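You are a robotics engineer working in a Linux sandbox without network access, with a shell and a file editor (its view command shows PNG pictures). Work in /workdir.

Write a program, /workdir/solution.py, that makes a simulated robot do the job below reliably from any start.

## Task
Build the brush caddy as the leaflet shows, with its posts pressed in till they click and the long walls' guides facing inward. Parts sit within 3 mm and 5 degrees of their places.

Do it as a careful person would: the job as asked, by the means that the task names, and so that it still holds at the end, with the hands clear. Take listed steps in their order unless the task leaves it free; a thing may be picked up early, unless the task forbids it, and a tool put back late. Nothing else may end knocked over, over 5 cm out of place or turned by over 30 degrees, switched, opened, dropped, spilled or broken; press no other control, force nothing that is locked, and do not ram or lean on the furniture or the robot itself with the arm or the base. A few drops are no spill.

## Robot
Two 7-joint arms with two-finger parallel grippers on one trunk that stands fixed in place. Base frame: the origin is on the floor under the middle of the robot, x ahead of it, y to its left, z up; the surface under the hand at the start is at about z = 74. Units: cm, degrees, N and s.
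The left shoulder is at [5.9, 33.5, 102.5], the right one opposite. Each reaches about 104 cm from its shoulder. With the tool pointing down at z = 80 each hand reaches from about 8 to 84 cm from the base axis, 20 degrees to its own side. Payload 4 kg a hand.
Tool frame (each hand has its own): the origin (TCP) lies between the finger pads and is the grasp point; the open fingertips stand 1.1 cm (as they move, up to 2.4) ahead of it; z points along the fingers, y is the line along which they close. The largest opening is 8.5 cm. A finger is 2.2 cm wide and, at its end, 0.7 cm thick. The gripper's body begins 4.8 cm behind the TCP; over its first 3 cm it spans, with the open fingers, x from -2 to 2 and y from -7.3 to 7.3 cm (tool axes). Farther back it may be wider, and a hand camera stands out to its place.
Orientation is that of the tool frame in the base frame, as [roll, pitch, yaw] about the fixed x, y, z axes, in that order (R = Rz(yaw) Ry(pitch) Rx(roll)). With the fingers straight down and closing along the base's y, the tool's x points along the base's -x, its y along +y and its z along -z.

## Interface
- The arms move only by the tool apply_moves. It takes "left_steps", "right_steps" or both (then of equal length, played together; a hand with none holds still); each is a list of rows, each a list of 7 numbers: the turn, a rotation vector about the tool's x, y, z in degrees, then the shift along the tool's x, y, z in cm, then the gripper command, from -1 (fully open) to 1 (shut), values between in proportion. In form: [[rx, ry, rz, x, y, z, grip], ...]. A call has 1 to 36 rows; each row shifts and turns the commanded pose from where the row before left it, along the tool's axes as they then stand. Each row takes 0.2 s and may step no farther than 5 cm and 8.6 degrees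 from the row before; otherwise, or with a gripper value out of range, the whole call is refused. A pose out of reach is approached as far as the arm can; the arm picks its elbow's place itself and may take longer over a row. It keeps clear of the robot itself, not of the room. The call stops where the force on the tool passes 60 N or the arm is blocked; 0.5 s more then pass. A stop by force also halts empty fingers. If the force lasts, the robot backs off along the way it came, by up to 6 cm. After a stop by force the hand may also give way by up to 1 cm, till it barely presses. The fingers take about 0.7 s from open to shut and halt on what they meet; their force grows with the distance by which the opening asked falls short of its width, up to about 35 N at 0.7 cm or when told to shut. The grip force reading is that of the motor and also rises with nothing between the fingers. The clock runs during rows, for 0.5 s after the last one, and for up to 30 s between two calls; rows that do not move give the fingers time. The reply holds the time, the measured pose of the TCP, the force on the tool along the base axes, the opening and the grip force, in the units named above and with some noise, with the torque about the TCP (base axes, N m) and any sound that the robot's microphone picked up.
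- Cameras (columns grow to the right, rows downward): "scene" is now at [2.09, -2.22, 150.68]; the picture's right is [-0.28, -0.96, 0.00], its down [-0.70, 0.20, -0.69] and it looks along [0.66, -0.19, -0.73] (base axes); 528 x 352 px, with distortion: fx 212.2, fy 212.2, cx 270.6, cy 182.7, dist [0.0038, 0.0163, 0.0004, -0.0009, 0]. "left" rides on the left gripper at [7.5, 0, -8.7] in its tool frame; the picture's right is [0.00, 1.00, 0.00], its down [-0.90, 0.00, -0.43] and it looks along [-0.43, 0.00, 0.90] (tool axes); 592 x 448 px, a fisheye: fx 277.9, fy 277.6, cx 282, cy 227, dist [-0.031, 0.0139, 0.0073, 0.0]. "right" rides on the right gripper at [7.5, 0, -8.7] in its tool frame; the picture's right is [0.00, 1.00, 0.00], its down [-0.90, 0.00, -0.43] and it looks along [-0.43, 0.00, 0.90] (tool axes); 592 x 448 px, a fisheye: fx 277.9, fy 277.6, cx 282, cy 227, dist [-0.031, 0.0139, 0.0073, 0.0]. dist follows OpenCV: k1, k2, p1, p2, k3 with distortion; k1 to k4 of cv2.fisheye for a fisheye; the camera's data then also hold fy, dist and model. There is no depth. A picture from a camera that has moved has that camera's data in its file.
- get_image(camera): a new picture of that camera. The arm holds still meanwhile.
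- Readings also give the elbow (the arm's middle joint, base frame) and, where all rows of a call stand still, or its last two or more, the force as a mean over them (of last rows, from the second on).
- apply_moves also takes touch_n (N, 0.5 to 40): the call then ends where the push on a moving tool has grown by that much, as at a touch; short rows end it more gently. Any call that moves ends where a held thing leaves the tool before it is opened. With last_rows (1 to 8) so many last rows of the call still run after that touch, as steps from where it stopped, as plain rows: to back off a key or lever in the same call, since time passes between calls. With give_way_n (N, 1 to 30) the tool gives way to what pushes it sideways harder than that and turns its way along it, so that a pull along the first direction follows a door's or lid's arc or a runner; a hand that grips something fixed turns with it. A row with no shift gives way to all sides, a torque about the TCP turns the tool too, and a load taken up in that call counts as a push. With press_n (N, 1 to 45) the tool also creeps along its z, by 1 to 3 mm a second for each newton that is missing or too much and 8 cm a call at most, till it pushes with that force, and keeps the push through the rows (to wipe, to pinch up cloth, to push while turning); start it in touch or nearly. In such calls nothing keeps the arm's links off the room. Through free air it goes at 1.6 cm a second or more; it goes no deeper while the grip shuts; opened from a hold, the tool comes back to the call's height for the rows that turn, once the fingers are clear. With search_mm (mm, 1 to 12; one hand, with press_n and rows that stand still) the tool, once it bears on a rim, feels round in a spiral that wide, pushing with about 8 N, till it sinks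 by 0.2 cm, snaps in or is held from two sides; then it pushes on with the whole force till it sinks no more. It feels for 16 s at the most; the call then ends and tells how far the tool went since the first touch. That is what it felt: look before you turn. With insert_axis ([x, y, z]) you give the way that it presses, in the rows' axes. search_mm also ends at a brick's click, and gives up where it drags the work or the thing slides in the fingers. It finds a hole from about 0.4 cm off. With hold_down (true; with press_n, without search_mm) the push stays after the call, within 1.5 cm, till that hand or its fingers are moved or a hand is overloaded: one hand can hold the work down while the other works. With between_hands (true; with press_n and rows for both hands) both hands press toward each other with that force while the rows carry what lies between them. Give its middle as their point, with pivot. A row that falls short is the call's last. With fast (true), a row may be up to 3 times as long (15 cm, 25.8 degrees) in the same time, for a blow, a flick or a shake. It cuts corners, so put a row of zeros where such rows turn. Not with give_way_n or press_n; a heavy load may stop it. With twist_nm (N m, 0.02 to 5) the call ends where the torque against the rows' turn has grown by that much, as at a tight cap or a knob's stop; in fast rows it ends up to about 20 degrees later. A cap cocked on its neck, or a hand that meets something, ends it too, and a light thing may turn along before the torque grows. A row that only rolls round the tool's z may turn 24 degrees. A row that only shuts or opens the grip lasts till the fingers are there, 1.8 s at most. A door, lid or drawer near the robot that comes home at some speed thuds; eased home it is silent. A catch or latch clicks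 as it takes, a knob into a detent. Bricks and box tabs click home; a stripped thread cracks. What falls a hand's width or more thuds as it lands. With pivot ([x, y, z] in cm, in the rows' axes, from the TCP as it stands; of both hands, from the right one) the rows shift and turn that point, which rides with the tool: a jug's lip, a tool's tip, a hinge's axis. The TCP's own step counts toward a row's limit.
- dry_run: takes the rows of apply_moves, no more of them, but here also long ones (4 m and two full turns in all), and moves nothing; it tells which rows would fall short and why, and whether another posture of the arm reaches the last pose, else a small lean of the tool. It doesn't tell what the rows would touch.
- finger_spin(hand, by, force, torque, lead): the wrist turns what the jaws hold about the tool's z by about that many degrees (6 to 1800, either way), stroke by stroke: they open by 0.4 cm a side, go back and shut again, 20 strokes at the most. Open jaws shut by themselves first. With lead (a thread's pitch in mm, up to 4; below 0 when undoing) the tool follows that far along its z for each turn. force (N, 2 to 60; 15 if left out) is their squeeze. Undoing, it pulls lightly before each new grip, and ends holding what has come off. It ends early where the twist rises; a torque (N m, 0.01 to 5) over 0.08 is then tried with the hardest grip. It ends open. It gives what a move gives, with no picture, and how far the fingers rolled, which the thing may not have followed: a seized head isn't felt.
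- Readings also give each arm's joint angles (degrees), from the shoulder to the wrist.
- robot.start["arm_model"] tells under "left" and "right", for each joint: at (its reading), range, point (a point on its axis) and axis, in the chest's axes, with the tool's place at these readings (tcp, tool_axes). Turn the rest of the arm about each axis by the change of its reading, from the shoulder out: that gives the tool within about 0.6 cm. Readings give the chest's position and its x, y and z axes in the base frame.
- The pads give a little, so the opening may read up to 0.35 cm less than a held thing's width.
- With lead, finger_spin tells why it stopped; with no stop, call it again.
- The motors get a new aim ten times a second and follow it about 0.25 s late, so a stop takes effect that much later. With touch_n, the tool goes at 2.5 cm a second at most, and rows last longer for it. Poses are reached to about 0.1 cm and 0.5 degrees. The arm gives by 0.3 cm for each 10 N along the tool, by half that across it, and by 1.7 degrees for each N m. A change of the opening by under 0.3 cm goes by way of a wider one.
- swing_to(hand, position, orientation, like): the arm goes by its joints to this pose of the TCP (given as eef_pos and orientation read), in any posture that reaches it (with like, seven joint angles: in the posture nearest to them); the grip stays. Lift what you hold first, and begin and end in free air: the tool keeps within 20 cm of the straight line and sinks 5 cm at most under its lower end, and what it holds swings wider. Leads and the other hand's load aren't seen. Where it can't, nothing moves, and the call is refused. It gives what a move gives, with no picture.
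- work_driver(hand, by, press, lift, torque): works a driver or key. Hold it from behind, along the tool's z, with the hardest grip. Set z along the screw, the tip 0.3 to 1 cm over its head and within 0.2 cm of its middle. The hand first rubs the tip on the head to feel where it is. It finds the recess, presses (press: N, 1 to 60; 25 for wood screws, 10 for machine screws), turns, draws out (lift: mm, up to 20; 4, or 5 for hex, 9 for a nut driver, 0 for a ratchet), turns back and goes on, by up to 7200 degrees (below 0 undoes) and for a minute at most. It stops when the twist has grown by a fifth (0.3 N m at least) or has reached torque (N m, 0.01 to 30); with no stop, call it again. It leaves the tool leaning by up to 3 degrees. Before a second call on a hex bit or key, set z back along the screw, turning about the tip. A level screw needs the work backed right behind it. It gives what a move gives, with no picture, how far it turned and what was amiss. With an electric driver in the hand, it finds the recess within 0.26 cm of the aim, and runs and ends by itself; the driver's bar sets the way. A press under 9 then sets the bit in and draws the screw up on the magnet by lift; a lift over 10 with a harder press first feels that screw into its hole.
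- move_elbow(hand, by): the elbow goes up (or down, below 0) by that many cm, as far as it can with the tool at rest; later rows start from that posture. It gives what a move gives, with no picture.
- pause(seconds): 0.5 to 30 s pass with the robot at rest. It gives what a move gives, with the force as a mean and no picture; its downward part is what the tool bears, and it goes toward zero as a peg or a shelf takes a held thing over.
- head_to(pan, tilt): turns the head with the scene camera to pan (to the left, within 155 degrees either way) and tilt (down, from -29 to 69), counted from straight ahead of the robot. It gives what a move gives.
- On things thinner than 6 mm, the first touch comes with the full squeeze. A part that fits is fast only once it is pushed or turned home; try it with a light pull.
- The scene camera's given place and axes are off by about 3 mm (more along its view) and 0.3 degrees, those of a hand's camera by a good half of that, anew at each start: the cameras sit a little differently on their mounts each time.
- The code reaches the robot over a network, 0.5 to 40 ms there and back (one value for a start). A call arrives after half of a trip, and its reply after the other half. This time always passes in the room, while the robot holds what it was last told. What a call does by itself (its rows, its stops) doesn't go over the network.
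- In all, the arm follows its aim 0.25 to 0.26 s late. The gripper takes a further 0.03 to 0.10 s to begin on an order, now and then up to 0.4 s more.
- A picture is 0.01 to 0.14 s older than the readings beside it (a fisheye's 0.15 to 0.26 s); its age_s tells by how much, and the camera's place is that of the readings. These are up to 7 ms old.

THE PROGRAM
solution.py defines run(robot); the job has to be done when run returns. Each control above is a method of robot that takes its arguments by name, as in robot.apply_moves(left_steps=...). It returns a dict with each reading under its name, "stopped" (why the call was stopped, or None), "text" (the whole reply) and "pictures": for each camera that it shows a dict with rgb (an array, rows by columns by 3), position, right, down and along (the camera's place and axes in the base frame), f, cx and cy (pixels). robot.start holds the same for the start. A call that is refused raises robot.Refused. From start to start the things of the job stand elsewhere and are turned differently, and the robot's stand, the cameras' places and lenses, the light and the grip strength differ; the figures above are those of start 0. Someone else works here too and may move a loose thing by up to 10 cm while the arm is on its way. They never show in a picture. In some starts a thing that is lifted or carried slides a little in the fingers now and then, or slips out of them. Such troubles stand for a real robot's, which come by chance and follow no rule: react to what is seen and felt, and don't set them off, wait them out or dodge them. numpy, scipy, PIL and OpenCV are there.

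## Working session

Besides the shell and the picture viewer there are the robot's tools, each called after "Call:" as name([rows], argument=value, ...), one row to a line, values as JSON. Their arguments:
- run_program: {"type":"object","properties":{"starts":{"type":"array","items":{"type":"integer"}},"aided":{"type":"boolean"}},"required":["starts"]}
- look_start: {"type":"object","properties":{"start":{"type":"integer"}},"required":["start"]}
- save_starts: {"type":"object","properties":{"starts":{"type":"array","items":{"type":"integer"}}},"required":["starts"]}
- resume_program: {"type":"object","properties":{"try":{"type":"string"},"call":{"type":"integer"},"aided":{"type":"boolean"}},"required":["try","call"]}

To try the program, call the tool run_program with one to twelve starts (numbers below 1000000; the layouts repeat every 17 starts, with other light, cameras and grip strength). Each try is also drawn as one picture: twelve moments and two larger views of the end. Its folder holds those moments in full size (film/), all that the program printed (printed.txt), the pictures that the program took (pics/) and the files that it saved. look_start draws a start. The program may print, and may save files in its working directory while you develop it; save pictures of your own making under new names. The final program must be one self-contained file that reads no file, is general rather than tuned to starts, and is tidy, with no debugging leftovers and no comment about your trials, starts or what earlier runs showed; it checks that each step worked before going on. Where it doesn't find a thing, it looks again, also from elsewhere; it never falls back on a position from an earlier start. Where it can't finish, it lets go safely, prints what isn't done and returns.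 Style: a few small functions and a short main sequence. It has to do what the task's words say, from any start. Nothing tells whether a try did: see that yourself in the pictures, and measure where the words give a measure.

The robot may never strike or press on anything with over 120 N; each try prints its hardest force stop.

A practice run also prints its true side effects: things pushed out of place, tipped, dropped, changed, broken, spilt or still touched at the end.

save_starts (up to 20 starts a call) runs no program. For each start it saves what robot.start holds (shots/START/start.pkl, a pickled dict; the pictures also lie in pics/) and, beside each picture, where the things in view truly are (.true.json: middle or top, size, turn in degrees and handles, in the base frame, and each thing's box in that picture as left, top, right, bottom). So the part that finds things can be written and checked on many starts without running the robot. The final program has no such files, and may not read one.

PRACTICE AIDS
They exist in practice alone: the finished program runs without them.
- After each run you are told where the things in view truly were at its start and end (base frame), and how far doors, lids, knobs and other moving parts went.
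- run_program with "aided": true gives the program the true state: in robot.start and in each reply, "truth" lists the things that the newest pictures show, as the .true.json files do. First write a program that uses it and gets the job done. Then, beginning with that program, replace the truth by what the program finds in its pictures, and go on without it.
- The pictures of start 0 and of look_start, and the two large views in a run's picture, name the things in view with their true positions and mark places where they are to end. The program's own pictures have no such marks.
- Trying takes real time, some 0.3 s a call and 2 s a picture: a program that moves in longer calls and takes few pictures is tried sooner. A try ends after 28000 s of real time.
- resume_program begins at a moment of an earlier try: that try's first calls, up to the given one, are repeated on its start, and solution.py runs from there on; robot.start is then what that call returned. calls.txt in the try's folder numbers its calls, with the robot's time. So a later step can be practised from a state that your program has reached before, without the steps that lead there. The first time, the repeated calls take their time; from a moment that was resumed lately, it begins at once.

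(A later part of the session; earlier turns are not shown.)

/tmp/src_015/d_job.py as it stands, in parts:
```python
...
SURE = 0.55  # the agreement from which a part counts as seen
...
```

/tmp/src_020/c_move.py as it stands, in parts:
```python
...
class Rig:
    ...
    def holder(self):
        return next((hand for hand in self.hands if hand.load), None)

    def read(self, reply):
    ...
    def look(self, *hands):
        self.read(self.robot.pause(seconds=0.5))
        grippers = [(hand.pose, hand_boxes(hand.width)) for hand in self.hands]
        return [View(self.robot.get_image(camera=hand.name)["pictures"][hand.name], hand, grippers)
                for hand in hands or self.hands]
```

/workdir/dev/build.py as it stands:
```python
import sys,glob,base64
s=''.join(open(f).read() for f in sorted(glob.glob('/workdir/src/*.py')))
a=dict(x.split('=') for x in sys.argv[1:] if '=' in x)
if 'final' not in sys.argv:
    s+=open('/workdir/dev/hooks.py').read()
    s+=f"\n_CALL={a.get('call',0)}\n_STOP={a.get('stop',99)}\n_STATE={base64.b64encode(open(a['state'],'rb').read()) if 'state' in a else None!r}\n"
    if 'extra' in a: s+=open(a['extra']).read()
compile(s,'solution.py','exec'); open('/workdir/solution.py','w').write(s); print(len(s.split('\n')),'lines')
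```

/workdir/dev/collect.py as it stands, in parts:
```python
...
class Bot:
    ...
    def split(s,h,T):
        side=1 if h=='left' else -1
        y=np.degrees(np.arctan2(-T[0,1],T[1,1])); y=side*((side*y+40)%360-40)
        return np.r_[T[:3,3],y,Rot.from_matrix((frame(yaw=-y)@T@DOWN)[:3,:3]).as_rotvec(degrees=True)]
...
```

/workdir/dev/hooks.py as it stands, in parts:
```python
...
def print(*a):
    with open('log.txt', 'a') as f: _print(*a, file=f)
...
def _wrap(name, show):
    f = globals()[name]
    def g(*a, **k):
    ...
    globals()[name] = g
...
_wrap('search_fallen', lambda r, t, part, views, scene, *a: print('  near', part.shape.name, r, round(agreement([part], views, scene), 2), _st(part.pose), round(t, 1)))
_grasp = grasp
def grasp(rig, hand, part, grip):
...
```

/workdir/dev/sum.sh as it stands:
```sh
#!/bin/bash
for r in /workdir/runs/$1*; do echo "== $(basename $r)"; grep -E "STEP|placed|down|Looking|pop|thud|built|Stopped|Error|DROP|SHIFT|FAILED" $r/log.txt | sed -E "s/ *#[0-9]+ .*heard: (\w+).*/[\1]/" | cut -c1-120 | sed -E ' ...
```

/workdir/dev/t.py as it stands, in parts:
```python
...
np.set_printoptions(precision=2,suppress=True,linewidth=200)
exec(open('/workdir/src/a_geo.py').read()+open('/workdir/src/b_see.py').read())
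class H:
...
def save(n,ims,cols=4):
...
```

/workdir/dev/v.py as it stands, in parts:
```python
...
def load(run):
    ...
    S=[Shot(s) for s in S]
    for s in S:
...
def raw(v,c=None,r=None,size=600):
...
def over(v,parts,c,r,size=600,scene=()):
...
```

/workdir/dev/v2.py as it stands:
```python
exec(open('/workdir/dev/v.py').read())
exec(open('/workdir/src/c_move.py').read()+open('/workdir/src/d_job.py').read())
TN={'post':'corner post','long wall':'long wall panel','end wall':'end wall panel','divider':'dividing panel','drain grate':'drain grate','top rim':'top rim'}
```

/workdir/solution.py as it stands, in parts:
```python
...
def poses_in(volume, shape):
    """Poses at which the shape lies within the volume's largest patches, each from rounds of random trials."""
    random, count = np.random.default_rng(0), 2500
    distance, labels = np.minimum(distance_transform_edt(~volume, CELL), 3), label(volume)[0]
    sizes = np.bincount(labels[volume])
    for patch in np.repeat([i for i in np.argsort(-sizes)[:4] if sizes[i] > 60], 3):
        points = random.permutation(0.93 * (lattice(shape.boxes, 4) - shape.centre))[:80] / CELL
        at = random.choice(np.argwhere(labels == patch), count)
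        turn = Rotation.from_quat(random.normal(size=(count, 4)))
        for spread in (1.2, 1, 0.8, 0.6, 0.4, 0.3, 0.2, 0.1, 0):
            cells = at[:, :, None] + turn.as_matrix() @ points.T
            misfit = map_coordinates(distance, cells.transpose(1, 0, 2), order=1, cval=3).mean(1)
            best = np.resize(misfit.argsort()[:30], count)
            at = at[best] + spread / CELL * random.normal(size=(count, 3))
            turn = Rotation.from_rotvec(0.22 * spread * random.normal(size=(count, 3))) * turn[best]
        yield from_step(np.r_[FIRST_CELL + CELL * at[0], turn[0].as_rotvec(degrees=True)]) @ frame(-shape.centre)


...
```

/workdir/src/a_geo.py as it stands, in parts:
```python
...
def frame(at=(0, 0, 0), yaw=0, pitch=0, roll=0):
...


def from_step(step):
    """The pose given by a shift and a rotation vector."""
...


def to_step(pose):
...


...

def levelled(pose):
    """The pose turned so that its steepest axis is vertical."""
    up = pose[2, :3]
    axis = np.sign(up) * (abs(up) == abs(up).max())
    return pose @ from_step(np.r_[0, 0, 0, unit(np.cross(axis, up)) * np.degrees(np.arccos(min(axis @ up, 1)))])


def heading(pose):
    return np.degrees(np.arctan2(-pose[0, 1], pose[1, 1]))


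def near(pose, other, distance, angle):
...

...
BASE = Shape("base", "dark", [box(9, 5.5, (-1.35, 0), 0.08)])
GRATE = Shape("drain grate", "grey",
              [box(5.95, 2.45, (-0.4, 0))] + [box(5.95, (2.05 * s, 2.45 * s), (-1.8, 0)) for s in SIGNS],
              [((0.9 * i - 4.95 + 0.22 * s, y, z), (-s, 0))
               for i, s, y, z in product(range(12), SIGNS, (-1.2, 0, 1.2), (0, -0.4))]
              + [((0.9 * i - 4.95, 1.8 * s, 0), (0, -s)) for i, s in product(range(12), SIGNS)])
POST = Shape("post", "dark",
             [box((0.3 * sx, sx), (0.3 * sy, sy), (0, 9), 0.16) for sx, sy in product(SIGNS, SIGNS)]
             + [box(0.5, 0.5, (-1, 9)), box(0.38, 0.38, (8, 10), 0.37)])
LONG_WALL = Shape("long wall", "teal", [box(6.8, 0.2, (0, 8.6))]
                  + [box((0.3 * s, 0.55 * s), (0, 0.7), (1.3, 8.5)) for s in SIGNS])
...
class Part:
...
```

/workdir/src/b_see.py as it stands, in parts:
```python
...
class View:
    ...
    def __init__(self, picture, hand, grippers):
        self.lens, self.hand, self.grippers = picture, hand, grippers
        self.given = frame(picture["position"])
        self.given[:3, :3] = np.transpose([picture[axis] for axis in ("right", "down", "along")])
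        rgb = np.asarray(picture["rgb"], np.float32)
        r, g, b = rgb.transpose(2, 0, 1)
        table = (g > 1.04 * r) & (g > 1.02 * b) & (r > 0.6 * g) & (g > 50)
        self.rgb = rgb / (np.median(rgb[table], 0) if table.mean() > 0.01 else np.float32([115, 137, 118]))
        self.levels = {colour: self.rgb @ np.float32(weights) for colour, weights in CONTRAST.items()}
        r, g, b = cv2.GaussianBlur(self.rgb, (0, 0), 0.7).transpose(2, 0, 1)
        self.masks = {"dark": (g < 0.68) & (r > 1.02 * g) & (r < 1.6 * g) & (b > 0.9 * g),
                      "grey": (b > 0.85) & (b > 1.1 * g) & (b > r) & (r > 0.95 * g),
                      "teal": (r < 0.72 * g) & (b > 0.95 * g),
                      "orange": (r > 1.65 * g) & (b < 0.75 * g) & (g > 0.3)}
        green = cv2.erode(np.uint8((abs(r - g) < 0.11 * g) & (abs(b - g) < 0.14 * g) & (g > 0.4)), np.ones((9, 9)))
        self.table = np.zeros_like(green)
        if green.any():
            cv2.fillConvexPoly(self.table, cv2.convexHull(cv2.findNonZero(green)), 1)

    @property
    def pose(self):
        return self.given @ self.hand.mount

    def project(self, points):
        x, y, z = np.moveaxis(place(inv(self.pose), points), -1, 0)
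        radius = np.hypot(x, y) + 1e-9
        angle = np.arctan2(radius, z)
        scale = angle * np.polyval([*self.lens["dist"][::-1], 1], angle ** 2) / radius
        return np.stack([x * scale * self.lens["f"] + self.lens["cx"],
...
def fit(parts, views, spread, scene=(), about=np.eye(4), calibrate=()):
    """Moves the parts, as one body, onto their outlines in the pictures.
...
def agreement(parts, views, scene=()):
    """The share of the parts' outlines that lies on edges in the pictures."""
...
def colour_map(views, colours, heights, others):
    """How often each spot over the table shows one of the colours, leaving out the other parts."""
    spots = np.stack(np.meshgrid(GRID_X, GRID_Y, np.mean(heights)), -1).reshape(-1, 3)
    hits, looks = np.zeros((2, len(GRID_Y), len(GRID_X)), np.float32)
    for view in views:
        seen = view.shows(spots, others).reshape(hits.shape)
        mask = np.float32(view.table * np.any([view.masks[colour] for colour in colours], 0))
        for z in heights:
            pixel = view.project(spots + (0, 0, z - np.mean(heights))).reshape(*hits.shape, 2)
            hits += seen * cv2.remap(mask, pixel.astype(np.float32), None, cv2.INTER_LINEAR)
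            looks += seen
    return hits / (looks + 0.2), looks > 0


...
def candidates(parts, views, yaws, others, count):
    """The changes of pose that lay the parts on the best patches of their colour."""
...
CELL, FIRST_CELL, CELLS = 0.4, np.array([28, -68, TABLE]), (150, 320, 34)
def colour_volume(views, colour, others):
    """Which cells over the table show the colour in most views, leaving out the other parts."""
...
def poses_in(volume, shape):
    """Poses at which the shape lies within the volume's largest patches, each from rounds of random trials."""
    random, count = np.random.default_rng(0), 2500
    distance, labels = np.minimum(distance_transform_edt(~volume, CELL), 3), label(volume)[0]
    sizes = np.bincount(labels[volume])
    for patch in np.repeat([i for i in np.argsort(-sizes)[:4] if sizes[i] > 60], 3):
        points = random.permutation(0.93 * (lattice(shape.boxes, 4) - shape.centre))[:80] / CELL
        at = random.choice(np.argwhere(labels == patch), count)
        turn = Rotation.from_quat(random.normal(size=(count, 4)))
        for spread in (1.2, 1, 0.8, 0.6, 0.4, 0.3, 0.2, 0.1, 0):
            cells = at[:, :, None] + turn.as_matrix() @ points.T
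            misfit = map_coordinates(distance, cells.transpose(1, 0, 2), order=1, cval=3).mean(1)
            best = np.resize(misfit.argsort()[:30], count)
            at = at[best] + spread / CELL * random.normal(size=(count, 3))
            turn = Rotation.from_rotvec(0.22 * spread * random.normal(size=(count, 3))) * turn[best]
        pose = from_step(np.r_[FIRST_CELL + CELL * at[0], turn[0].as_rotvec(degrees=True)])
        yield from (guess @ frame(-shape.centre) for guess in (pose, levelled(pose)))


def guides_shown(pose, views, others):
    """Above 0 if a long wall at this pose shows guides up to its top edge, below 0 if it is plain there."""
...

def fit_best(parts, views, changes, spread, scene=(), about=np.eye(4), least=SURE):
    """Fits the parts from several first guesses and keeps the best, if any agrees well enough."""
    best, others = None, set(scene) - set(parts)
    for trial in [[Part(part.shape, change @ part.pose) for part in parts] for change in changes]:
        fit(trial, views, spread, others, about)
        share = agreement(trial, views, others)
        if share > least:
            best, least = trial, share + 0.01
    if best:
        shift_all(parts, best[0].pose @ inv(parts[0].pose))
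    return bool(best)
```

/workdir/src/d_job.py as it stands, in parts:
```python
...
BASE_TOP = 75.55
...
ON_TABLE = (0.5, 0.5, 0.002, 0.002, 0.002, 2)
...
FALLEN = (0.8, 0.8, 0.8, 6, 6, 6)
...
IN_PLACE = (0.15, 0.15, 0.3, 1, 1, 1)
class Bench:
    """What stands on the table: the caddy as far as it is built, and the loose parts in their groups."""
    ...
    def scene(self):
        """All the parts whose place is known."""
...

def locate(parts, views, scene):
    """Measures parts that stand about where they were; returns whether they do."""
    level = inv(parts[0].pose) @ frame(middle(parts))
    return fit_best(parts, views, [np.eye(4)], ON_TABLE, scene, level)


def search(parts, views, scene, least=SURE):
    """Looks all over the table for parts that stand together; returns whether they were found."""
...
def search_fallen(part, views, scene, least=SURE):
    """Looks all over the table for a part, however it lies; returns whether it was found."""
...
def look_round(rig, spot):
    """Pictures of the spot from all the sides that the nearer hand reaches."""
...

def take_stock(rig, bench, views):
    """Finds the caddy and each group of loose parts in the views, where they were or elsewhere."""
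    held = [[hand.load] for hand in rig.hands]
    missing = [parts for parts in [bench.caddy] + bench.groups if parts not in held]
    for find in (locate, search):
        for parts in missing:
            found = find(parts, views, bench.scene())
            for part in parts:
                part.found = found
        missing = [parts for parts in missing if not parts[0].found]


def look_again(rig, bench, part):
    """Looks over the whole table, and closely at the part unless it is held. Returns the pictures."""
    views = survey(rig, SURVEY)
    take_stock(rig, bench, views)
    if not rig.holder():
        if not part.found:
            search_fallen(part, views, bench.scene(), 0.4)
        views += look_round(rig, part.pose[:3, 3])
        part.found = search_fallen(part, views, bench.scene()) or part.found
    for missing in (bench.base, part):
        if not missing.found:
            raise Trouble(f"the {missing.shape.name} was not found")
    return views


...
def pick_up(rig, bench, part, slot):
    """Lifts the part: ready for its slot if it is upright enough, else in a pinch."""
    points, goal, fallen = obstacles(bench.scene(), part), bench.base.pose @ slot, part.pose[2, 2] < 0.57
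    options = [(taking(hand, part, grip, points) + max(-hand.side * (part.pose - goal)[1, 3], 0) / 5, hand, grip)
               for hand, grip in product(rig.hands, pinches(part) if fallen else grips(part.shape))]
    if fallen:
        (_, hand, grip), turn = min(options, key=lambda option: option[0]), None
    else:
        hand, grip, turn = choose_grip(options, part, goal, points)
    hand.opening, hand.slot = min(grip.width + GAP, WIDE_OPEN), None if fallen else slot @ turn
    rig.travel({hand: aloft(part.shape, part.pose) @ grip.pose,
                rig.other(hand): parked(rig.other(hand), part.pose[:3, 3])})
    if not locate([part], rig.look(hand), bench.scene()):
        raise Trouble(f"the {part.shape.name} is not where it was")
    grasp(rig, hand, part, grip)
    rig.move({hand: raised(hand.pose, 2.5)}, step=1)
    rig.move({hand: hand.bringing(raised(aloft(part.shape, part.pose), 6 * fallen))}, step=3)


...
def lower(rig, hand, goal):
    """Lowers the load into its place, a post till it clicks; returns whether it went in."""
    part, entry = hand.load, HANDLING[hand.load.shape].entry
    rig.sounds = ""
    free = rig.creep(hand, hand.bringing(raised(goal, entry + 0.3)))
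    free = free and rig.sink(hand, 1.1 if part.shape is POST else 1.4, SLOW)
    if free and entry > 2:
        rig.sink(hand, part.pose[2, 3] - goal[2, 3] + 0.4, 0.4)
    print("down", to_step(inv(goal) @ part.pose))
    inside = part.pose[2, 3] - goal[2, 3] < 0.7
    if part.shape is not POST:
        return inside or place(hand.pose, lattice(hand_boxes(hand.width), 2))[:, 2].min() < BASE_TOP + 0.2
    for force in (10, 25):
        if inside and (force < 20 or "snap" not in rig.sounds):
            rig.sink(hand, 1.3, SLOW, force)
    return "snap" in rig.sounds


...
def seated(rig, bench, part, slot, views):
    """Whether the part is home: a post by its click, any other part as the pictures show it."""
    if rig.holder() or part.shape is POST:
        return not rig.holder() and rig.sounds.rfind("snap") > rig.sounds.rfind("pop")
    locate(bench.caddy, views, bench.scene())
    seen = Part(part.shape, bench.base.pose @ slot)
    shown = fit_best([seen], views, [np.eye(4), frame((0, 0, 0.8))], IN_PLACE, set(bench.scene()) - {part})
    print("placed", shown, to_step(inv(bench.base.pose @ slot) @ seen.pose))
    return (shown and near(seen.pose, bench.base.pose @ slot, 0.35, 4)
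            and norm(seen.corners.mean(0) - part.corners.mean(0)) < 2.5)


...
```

```bash
cd /workdir && python3 - <<'E'
import re
s=open('src/b_see.py').read()
s=s.replace('''        pose = from_step(np.r_[FIRST_CELL + CELL * at[0], turn[0].as_rotvec(degrees=True)])
        yield from (guess @ frame(-shape.centre) for guess in (pose, levelled(pose)))
''','''        yield from_step(np.r_[FIRST_CELL + CELL * at[0], turn[0].as_rotvec(degrees=True)]) @ frame(-shape.centre)
''')
s=s.replace('''def fit_best(''','''def is_reversed(part, views, scene):
    """Whether this is a long wall that has its guides on the other face than its pose says."""
    own, other = (guides_shown(part.pose @ frame(yaw=turn), views, set(scene) - {part}) for turn in (0, 180))
    return part.shape is LONG_WALL and own < other - 0.01


def fit_best(''')
open('src/b_see.py','w').write(s)
s=open('src/a_geo.py').read()
s=s[:s.index('def levelled')]+s[s.index('def heading'):]
open('src/a_geo.py','w').write(s)
s=open('src/d_job.py').read()
s=s.replace('''    seen = Part(part.shape, bench.base.pose @ slot)
    shown = fit_best([seen], views, [np.eye(4), frame((0, 0, 0.8))], IN_PLACE, set(bench.scene()) - {part})
''','''    seen, others = Part(part.shape, bench.base.pose @ slot), set(bench.scene()) - {part}
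    shown = fit_best([seen], views, [np.eye(4), frame((0, 0, 0.8))], IN_PLACE, others)
''')
s=s.replace('''    return (shown and near(seen.pose, bench.base.pose @ slot, 0.35, 4)
''','''    return (shown and near(seen.pose, bench.base.pose @ slot, 0.35, 4) and not is_reversed(seen, views, others)
''')
s=s.replace('''    take_stock(rig, bench, views)
    return bench
''','''    take_stock(rig, bench, views)
    for part in bench.scene():
        if is_reversed(part, views, bench.scene()):
            part.pose = part.pose @ frame(yaw=180)
    return bench
''')
open('src/d_job.py','w').write(s)
E
cat > /tmp/k.py <<'E'
exec(open('/workdir/dev/v2.py').read())
S=load('023_start16')
P=S[67]['P']; print([(p.shape.name,st(p.pose)) for p in P if p.shape in (POST,GRATE)])
g=max([p for p in P if p.shape is POST],key=lambda p:p.pose[2,3]); P=[p for p in P if p.shape is not GRATE]; others=set(P)-{g}
V=[v for s in S[67:71] for v in s['views']]; t=time.time()
vol=colour_volume(V,'dark',others); L,n=label(vol); sz=np.bincount(L[vol])
for i in np.argsort(-sz)[:10]:
    c=np.argwhere(L==i)*CELL+FIRST_CELL; print(sz[i],c.min(0),c.max(0))
for y in (-90,90):
  for r in (0,30,60):
    g.pose=frame((52.9,-5.4,76.7),y+10,90)@frame((0,0,-4.5),r); fit([g],V,FALLEN,others,frame(POST.centre)); print(st(g.pose),agreement([g],V,P))
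save('/tmp/o.png',[np.hstack([over(v,[g],np.array((52.9,-5.4,76.7)),9,300,P)]) for v in V],4)
E
timeout 400 python3 /tmp/k.py 2>&1 | grep -v Gimbal
```

```text
[('post', array([ 59.8 ,  -2.54,  75.55,  -0.  ,   0.  , -83.02])), ('post', array([ 64.07, -34.96,  75.6 ,  -0.  ,  -0.  ,   0.01])), ('post', array([ 64.07, -28.96,  75.6 ,  -0.  ,  -0.  ,   0.01])), ('post', array([52.08, -3.71, 88.64, -0.2 ,  0.  ,  6.9 ]))]
2478 [ 46.8 -11.2  74. ] [60.8  2.  87.2]
1534 [ 72.8 -30.4  74. ] [ 83.2 -22.4  83.2]
226 [74.4 40.  74. ] [80.  45.6 78.8]
121 [74.  -8.8 74.8] [76.8 -2.4 78.8]
95 [ 50.  -12.8  74. ] [ 61.6 -12.4  75.2]
87 [76.4 35.6 74. ] [79.2 40.4 76.8]
49 [83.6 32.  74. ] [87.6 34.8 74.8]
31 [86.4 43.2 74. ] [87.6 44.  76.8]
18 [81.6 41.6 76.8] [83.6 42.4 78.4]
8 [ 78.8 -26.   79.2] [ 78.8 -23.2  79.2]
[ 52.08  -1.37  75.47  22.17  81.49 -50.12] 0.34648284
[51.45 -0.92 76.48 77.01 61.31  4.86] 0.3530094
[52.2  -0.74 75.38 80.65 35.91 10.92] 0.33545703
[  54.5    -9.19   76.83 -168.98   85.91  -61.02] 0.4874524
[  54.74   -9.15   76.45   97.43   55.   -155.46] 0.36344433
[  53.72   -9.62   77.93   95.68   28.   -159.73] 0.46184376
```

```bash
cd /workdir && python3 - <<'E'
s=open('src/d_job.py').read()
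s=s.replace('''    if not rig.holder():
        if not part.found:
            search_fallen(part, views, bench.scene(), 0.4)
        views += look_round(rig, part.pose[:3, 3])
        part.found = search_fallen(part, views, bench.scene()) or part.found
''','''    for least in () if rig.holder() else (SURE, 0.4):
        if not part.found:
            search_fallen(part, views, bench.scene(), least)
        views += look_round(rig, part.pose[:3, 3])
        part.found = search_fallen(part, views, bench.scene()) or part.found
        if part.found:
            break
''')
s=s.replace('''def locate(parts, views, scene):''','''def locate(parts, views, scene, least=SURE):''')
s=s.replace("return fit_best(parts, views, [np.eye(4)], ON_TABLE, scene, level)","return fit_best(parts, views, [np.eye(4)], ON_TABLE, scene, level, least)")
s=s.replace("if not locate([part], rig.look(hand), bench.scene()):","if not locate([part], rig.look(hand), bench.scene(), SURE if part.pose[2, 2] > 0.99 else 0.45):")
s=s.replace('''    print("down", to_step(inv(goal) @ part.pose))\n''','')
s=s.replace('''    print("placed", shown, to_step(inv(bench.base.pose @ slot) @ seen.pose))\n''','')
open('src/d_job.py','w').write(s)
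s=open('dev/hooks.py').read()
s=s.replace("_grasp = grasp","""_wrap('lower', lambda r, t, rig, hand, goal: print('down', to_step(inv(goal) @ hand.load.pose), r))
_wrap('seated', lambda r, t, rig, bench, part, *a: print('placed', r))
_grasp = grasp""")
open('dev/hooks.py','w').write(s)
s=open('dev/sum.sh').read()
s=s.replace(r"s/placed (.)\w+ \[ *([^ ]+) +([^ ]+) +([^ ]+).*/\1\4/",r"s/placed (.).*/\1/")
open('dev/sum.sh','w').write(s)
E
cat > /tmp/k.py <<'E'
exec(open('/workdir/dev/v2.py').read())
S=load('023_start7')
P=S[55]['P']; g=max([p for p in P if p.shape is LONG_WALL],key=lambda p:p.pose[2,3]); print(st(g.pose))
V=[v for s in S[55:59] for v in s['views']]; t=time.time()
print(search_fallen(g,V,P),agreement([g],V,P),st(g.pose),time.time()-t)
V=[v for s in S[55:65] for v in s['views']]
print(search_fallen(g,V,P),agreement([g],V,P),st(g.pose),time.time()-t)
E
timeout 300 python3 /tmp/k.py; awk "/^STEP 5 /{f=1} f" runs/023_start7/log.txt | grep  '  near' | head -3
cat > /tmp/k2.py <<'E'
exec(open('/workdir/dev/v2.py').read())
class R: hands=[H('l'),H('r')]
for h in R.hands: h.load=None
for d in sorted(glob.glob('/workdir/runs/019*')+glob.glob('/workdir/runs/020*'))[int(sys.argv[1])::2]:
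    run=os.path.basename(d); S=load(run); P=S[4]['P']; V=[v for s in S[:4] for v in s['views']]
    for s in S[:4]:
        for h in s['hands']: h.mount=[m for n,m in zip(S[5]['names'],S[5]['mounts']) if n==h.name][0]
    b=Part(BASE,frame((0,0,BASE_TOP))); ok=search([b],V[:4],(),.3); B=Bench(b); take_stock(R,B,V)
    Q=B.scene(); err=[min(norm(q.pose[:3,3]-p.pose[:3,3]) for q in Q if q.shape is p.shape) if any(q.shape is p.shape for q in Q) else 99 for p in P]
    print(run,ok,len(Q),np.array(err),[is_reversed(q,V,Q) for q in Q].count(True),flush=True)
    del S
E
(timeout 500 python3 /tmp/k2.py 0 & timeout 500 python3 /tmp/k2.py 1; wait)
```

```text
[ 50.65  10.44  91.14  -0.1    0.1  139.4 ]
True 0.8513514 [ 50.65  23.44  75.89 -16.44  -0.26  81.94] 8.311793327331543
True 0.9026898 [ 50.69  23.48  75.86 -16.6   -0.1   82.1 ] 24.844166040420532
  near long wall True 0.72 [ 50.65  23.45  75.85  16.28   0.25 -98.  ] 11.8
  near long wall True 0.75 [ 50.66  23.49  75.85  16.32   0.08 -97.92] 23.6
  near long wall True 0.72 [ 50.69  23.51  75.84  16.52   0.31 -97.94] 21.3
019_start20 True 11 [ 0.  0.  0.  0.  0.  0.  0.  0.  0.  0.  0. 99.] 0
019_start26 True 12 [0. 0. 0. 0. 0. 0. 0. 0. 0. 0. 0. 0.] 0
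019_start31 True 12 [0. 0. 0. 0. 0. 0. 0. 0. 0. 0. 0. 0.] 0
019_start28 True 12 [0. 0. 0. 0. 0. 0. 0. 0. 0. 0. 0. 0.] 0
020_start19 True 12 [0. 0. 0. 0. 0. 0. 0. 0. 0. 0. 0. 0.] 0
020_start25 True 12 [0. 0. 0. 0. 0. 0. 0. 0. 0. 0. 0. 0.] 0
020_start27 True 12 [0.   0.   0.   0.   0.   0.01 0.   0.   0.   0.   0.   0.  ] 0
020_start30 True 12 [0. 0. 0. 0. 0. 0. 0. 0. 0. 0. 0. 0.] 0
020_start32 True 12 [0. 0. 0. 0. 0. 0. 0. 0. 0. 0. 0. 0.] 0
020_start33 True 12 [0. 0. 0. 0. 0. 0. 0. 0. 0. 0. 0. 0.] 0
020_start35 True 12 [0. 0. 0. 0. 0. 0. 0. 0. 0. 0. 0. 0.] 0
020_start34 True 12 [0. 0. 0. 0. 0. 0. 0. 0. 0. 0. 0. 0.] 0
```

```bash
cd /workdir && grep -v '^   #' runs/019_start20/log.txt | head -40 | cut -c1-160
```

```text
   look 0 (#6)
   look 1 (#10)
  search base 1 True [ 58.44  -9.94  75.55   0.    -0.   -72.15] 2.2
   look 2 (#14)
   look 3 (#18)
  fit base 1 [ 58.65  -9.58  75.55   0.    -0.   -72.18] moved [-0.28  0.31  0.   -0.   -0.   -0.02] [0.91 0.91 0.75 0.91 0.9  0.91 0.91 0.91]
  best base 1 True 0.98 [ 58.65  -9.58  75.55   0.    -0.   -72.18] [0.91 0.91] 0.2
  search top rim 1 True [ 65.83 -36.13  77.4   -0.     0.   -90.  ] 4.1
  search post 4 True [ 73.99 -45.07  75.6   -0.     0.    -0.04] 6.4
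  search long wall 4 True [69.   21.95 74.6  -0.    0.   89.99] 9.2
  search divider 1 True [ 56.51  21.92  74.6    0.    -0.   -89.89] 7.2
  search drain grate 1 True [ 74.25 -54.8   76.75  17.9   -0.74  78.19] 11.5
STEP 0 drain grate after call 18
   look 4 (#21)
  best drain grate 1 True 0.85 [ 74.33 -54.69  76.75  17.9   -0.74  76.93] [0.85] 0.1
  grip right [ -3.68   0.51   0.16  20.41 -11.27 175.84] 4.9 [ 70.13 -15.38  72.91  84.86]
   look 5 (#32)
  best drain grate 9 True 0.68 [ 58.85  -9.55  88.8    2.71   0.96 107.16] [0.54 0.8 ] 1.6
  best base 1 True 0.9 [ 58.64  -9.53  75.55   0.    -0.   -72.27] [0.91 0.71] 0.1
down [-0.03 -0.05  1.82  0.08 -0.08  0.18]
   look 6 (#42)
  best base 1 True 0.88 [ 57.83  -9.9   75.55  -0.     0.   -76.49] [0.9  0.77] 0.1
  best drain grate 2 True 0.94 [ 57.82  -9.88  76.42  -0.04   0.06 -75.76] [0.91 0.93] 0.3
placed True [-0.02 -0.    0.07 -0.04  0.06  0.72]
STEP 1 post after call 42
   look 7 (#45)
  best post 1 True 0.86 [ 73.97 -27.03  75.6   -0.    -0.     0.09] [0.86] 0.0
  grip right [ -0.    -0.13   8.01   0.   -12.    90.  ] 2.0 [ 69.02  -0.07  76.14 -91.55]
   look 8 (#56)
  best post 5 True 0.62 [ 63.24 -16.06  88.47  -0.2   -0.33  13.46] [0.44 0.72] 0.5
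  best base 1 True 0.95 [ 57.8   -9.94  75.55  -0.     0.   -76.28] [0.93 0.94] 0.3
down [-0.09  0.    0.23 -0.   -0.23 -0.14]
STEP 2 post after call 65
   look 9 (#68)
  best post 1 True 0.8 [ 73.97 -33.04  75.6   -0.     0.    -0.25] [0.8] 0.0
  grip right [-0.   -0.    7.83  0.   -0.   90.  ] 2.0 [ 69.09   0.39  77.37 -95.19]
   look 10 (#79)
  best post 5 True 0.7 [ 55.84 -18.17  88.2   -0.56  -0.22  13.46] [0.73 0.54] 0.3
  best base 1 True 0.89 [ 57.85  -9.96  75.55   0.     0.   -76.31] [0.88 0.85] 0.2
down [-0.05 -0.06  0.27 -0.36 -0.02 -0.22]
```

```bash
cd /workdir && cat > /tmp/k2.py <<'E'
exec(open('/workdir/dev/v2.py').read())
S=load('019_start20'); P=S[4]['P']; V=[v for s in S[:4] for v in s['views']]
g=P[-1]; O=set(P)-{g}
print([st(c@g.pose) for c in candidates([g],V,np.arange(-90,90,3),O,3)])
ims=[]
for v in V[1::2]:
    im=raw(v,size=592).copy(); t=v.table[::-1,::-1]; im[t==0]//=2; u=v.project(g.pose[:3,3]); cv2.circle(im,(int(591-u[0]),int(447-u[1])),20,(255,0,0)); ims.append(im)
save('/tmp/o.png',ims,2)
E
timeout 500 python3 /tmp/k2.py
```

```text
[array([ 65.  , -42.1 ,  76.75,  17.9 ,  -0.74,  -5.81]), array([ 68.6 , -38.8 ,  76.75,  17.9 ,  -0.74,  84.19]), array([ 63.2 , -38.5 ,  76.75,  17.9 ,  -0.74,  93.19])]
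```

View /tmp/o.png

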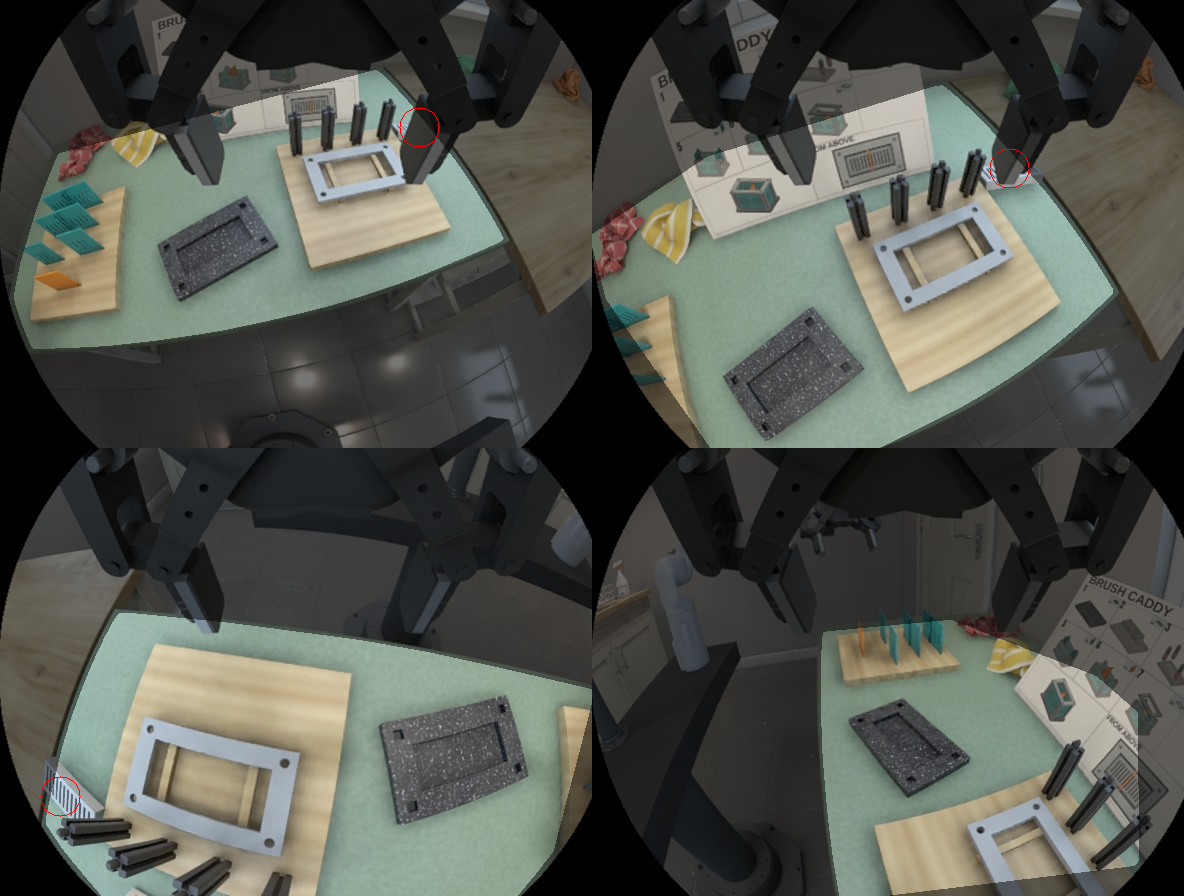

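```bash
cd /workdir && python3 - <<'E'
s=open('src/b_see.py').read()
s=s.replace("np.float32(view.table * np.any([view.masks[colour] for colour in colours], 0))","np.float32(np.any([view.masks[colour] for colour in colours], 0))")
old=s[s.index('        self.masks = {"dark"'):s.index('    @property\n    def pose')]
new='''        green = cv2.erode(np.uint8((abs(r - g) < 0.11 * g) & (abs(b - g) < 0.14 * g) & (g > 0.4)), np.ones((9, 9)))
        self.table = np.zeros_like(green)
        if green.any():
            cv2.fillConvexPoly(self.table, cv2.convexHull(cv2.findNonZero(green)), 1)
        self.masks = {"dark": (g < 0.68) & (r > 1.02 * g) & (r < 1.6 * g) & (b > 0.9 * g) & (self.table > 0),
                      "grey": (b > 0.85) & (b > 1.1 * g) & (b > r) & (r > 0.95 * g),
                      "teal": (r < 0.72 * g) & (b > 0.95 * g),
                      "orange": (r > 1.65 * g) & (b < 0.75 * g) & (g > 0.3)}

'''
s=s.replace(old,new)
open('src/b_see.py','w').write(s)
E
ls runs | tr '\n' ' '
cat > /tmp/k2.py <<'E'
exec(open('/workdir/dev/v2.py').read())
class R: hands=[H('l'),H('r')]
for h in R.hands: h.load=None
for d in [d for d in sorted(glob.glob('/workdir/runs/01[4-9]*')+glob.glob('/workdir/runs/02*')) if not d.endswith(('023_start13','023_start16'))][int(sys.argv[1])::2]:
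  try:
    run=os.path.basename(d); S=load(run); P=S[4]['P']; V=[v for s in S[:4] for v in s['views']]
    for s in S[:4]:
        for h in s['hands']: h.mount=[m for q in S[4:] for n,m in zip(q['names'],q['mounts']) if n==h.name][0]
    b=Part(BASE,frame((0,0,BASE_TOP))); ok=search([b],V[:4],(),.3); B=Bench(b); take_stock(R,B,V)
    Q=B.scene(); err=[min(norm(q.pose[:3,3]-p.pose[:3,3]) for q in Q if q.shape is p.shape) if any(q.shape is p.shape for q in Q) else 99 for p in P]
    print(run,int(run.split('start')[1])%17,ok,len(Q),np.round(max(err),2),[is_reversed(q,V,Q) for q in Q].count(True),flush=True)
    del S
  except Exception as e: print(run,repr(e)[:60])
E
(timeout 560 python3 /tmp/k2.py 0 & timeout 560 python3 /tmp/k2.py 1; wait)
```

```text
002_start0 003_start0 004_start0 005_start2 005_start3 005_start9 006_start12 006_start2 006_start3 006_start5 006_start8 006_start9 007_start0 008_start0 009_start0 010_start0 011_start0 012_start0 013_start0 014_start0 014_start12 014_start5 015_start1 015_start12 015_start3 015_start4 015_start6 015_start7 016_start12 017_start1 017_start10 017_start7 018_start12 018_start3 019_start20 019_start26 019_start28 019_start31 020_start19 020_start25 020_start27 020_start30 020_start32 020_start33 020_start34 020_start35 021_start19 022_start4 023_start13 023_start16 023_start5 023_start7 014_start12 12 True 12 0.03 0
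014_start0 0 True 12 0.01 0
015_start1 1 True 12 0.01 0
014_start5 5 True 12 0.01 0
015_start3 3 True 12 0.03 0
015_start12 12 True 12 0.04 0
015_start6 6 True 12 0.01 0
015_start4 4 True 12 0.03 0
016_start12 IndexError('list index out of range')
017_start10 10 True 12 0.01 0
015_start7 7 True 12 0.01 0
018_start12 12 True 12 0.0 0
017_start1 1 True 12 0.05 0
019_start20 3 True 12 0.0 0
017_start7 7 True 12 0.01 0
019_start28 11 True 12 0.0 0
018_start3 3 True 12 0.0 0
020_start19 2 True 12 0.0 0
019_start26 9 True 12 0.0 0
```

```bash
cd /workdir && rm -rf /tmp/src_024 && cp -r src /tmp/src_024 && python3 dev/build.py && tail -4 solution.py
```

```text
1212 lines

_CALL=0
_STOP=99
_STATE=None
```

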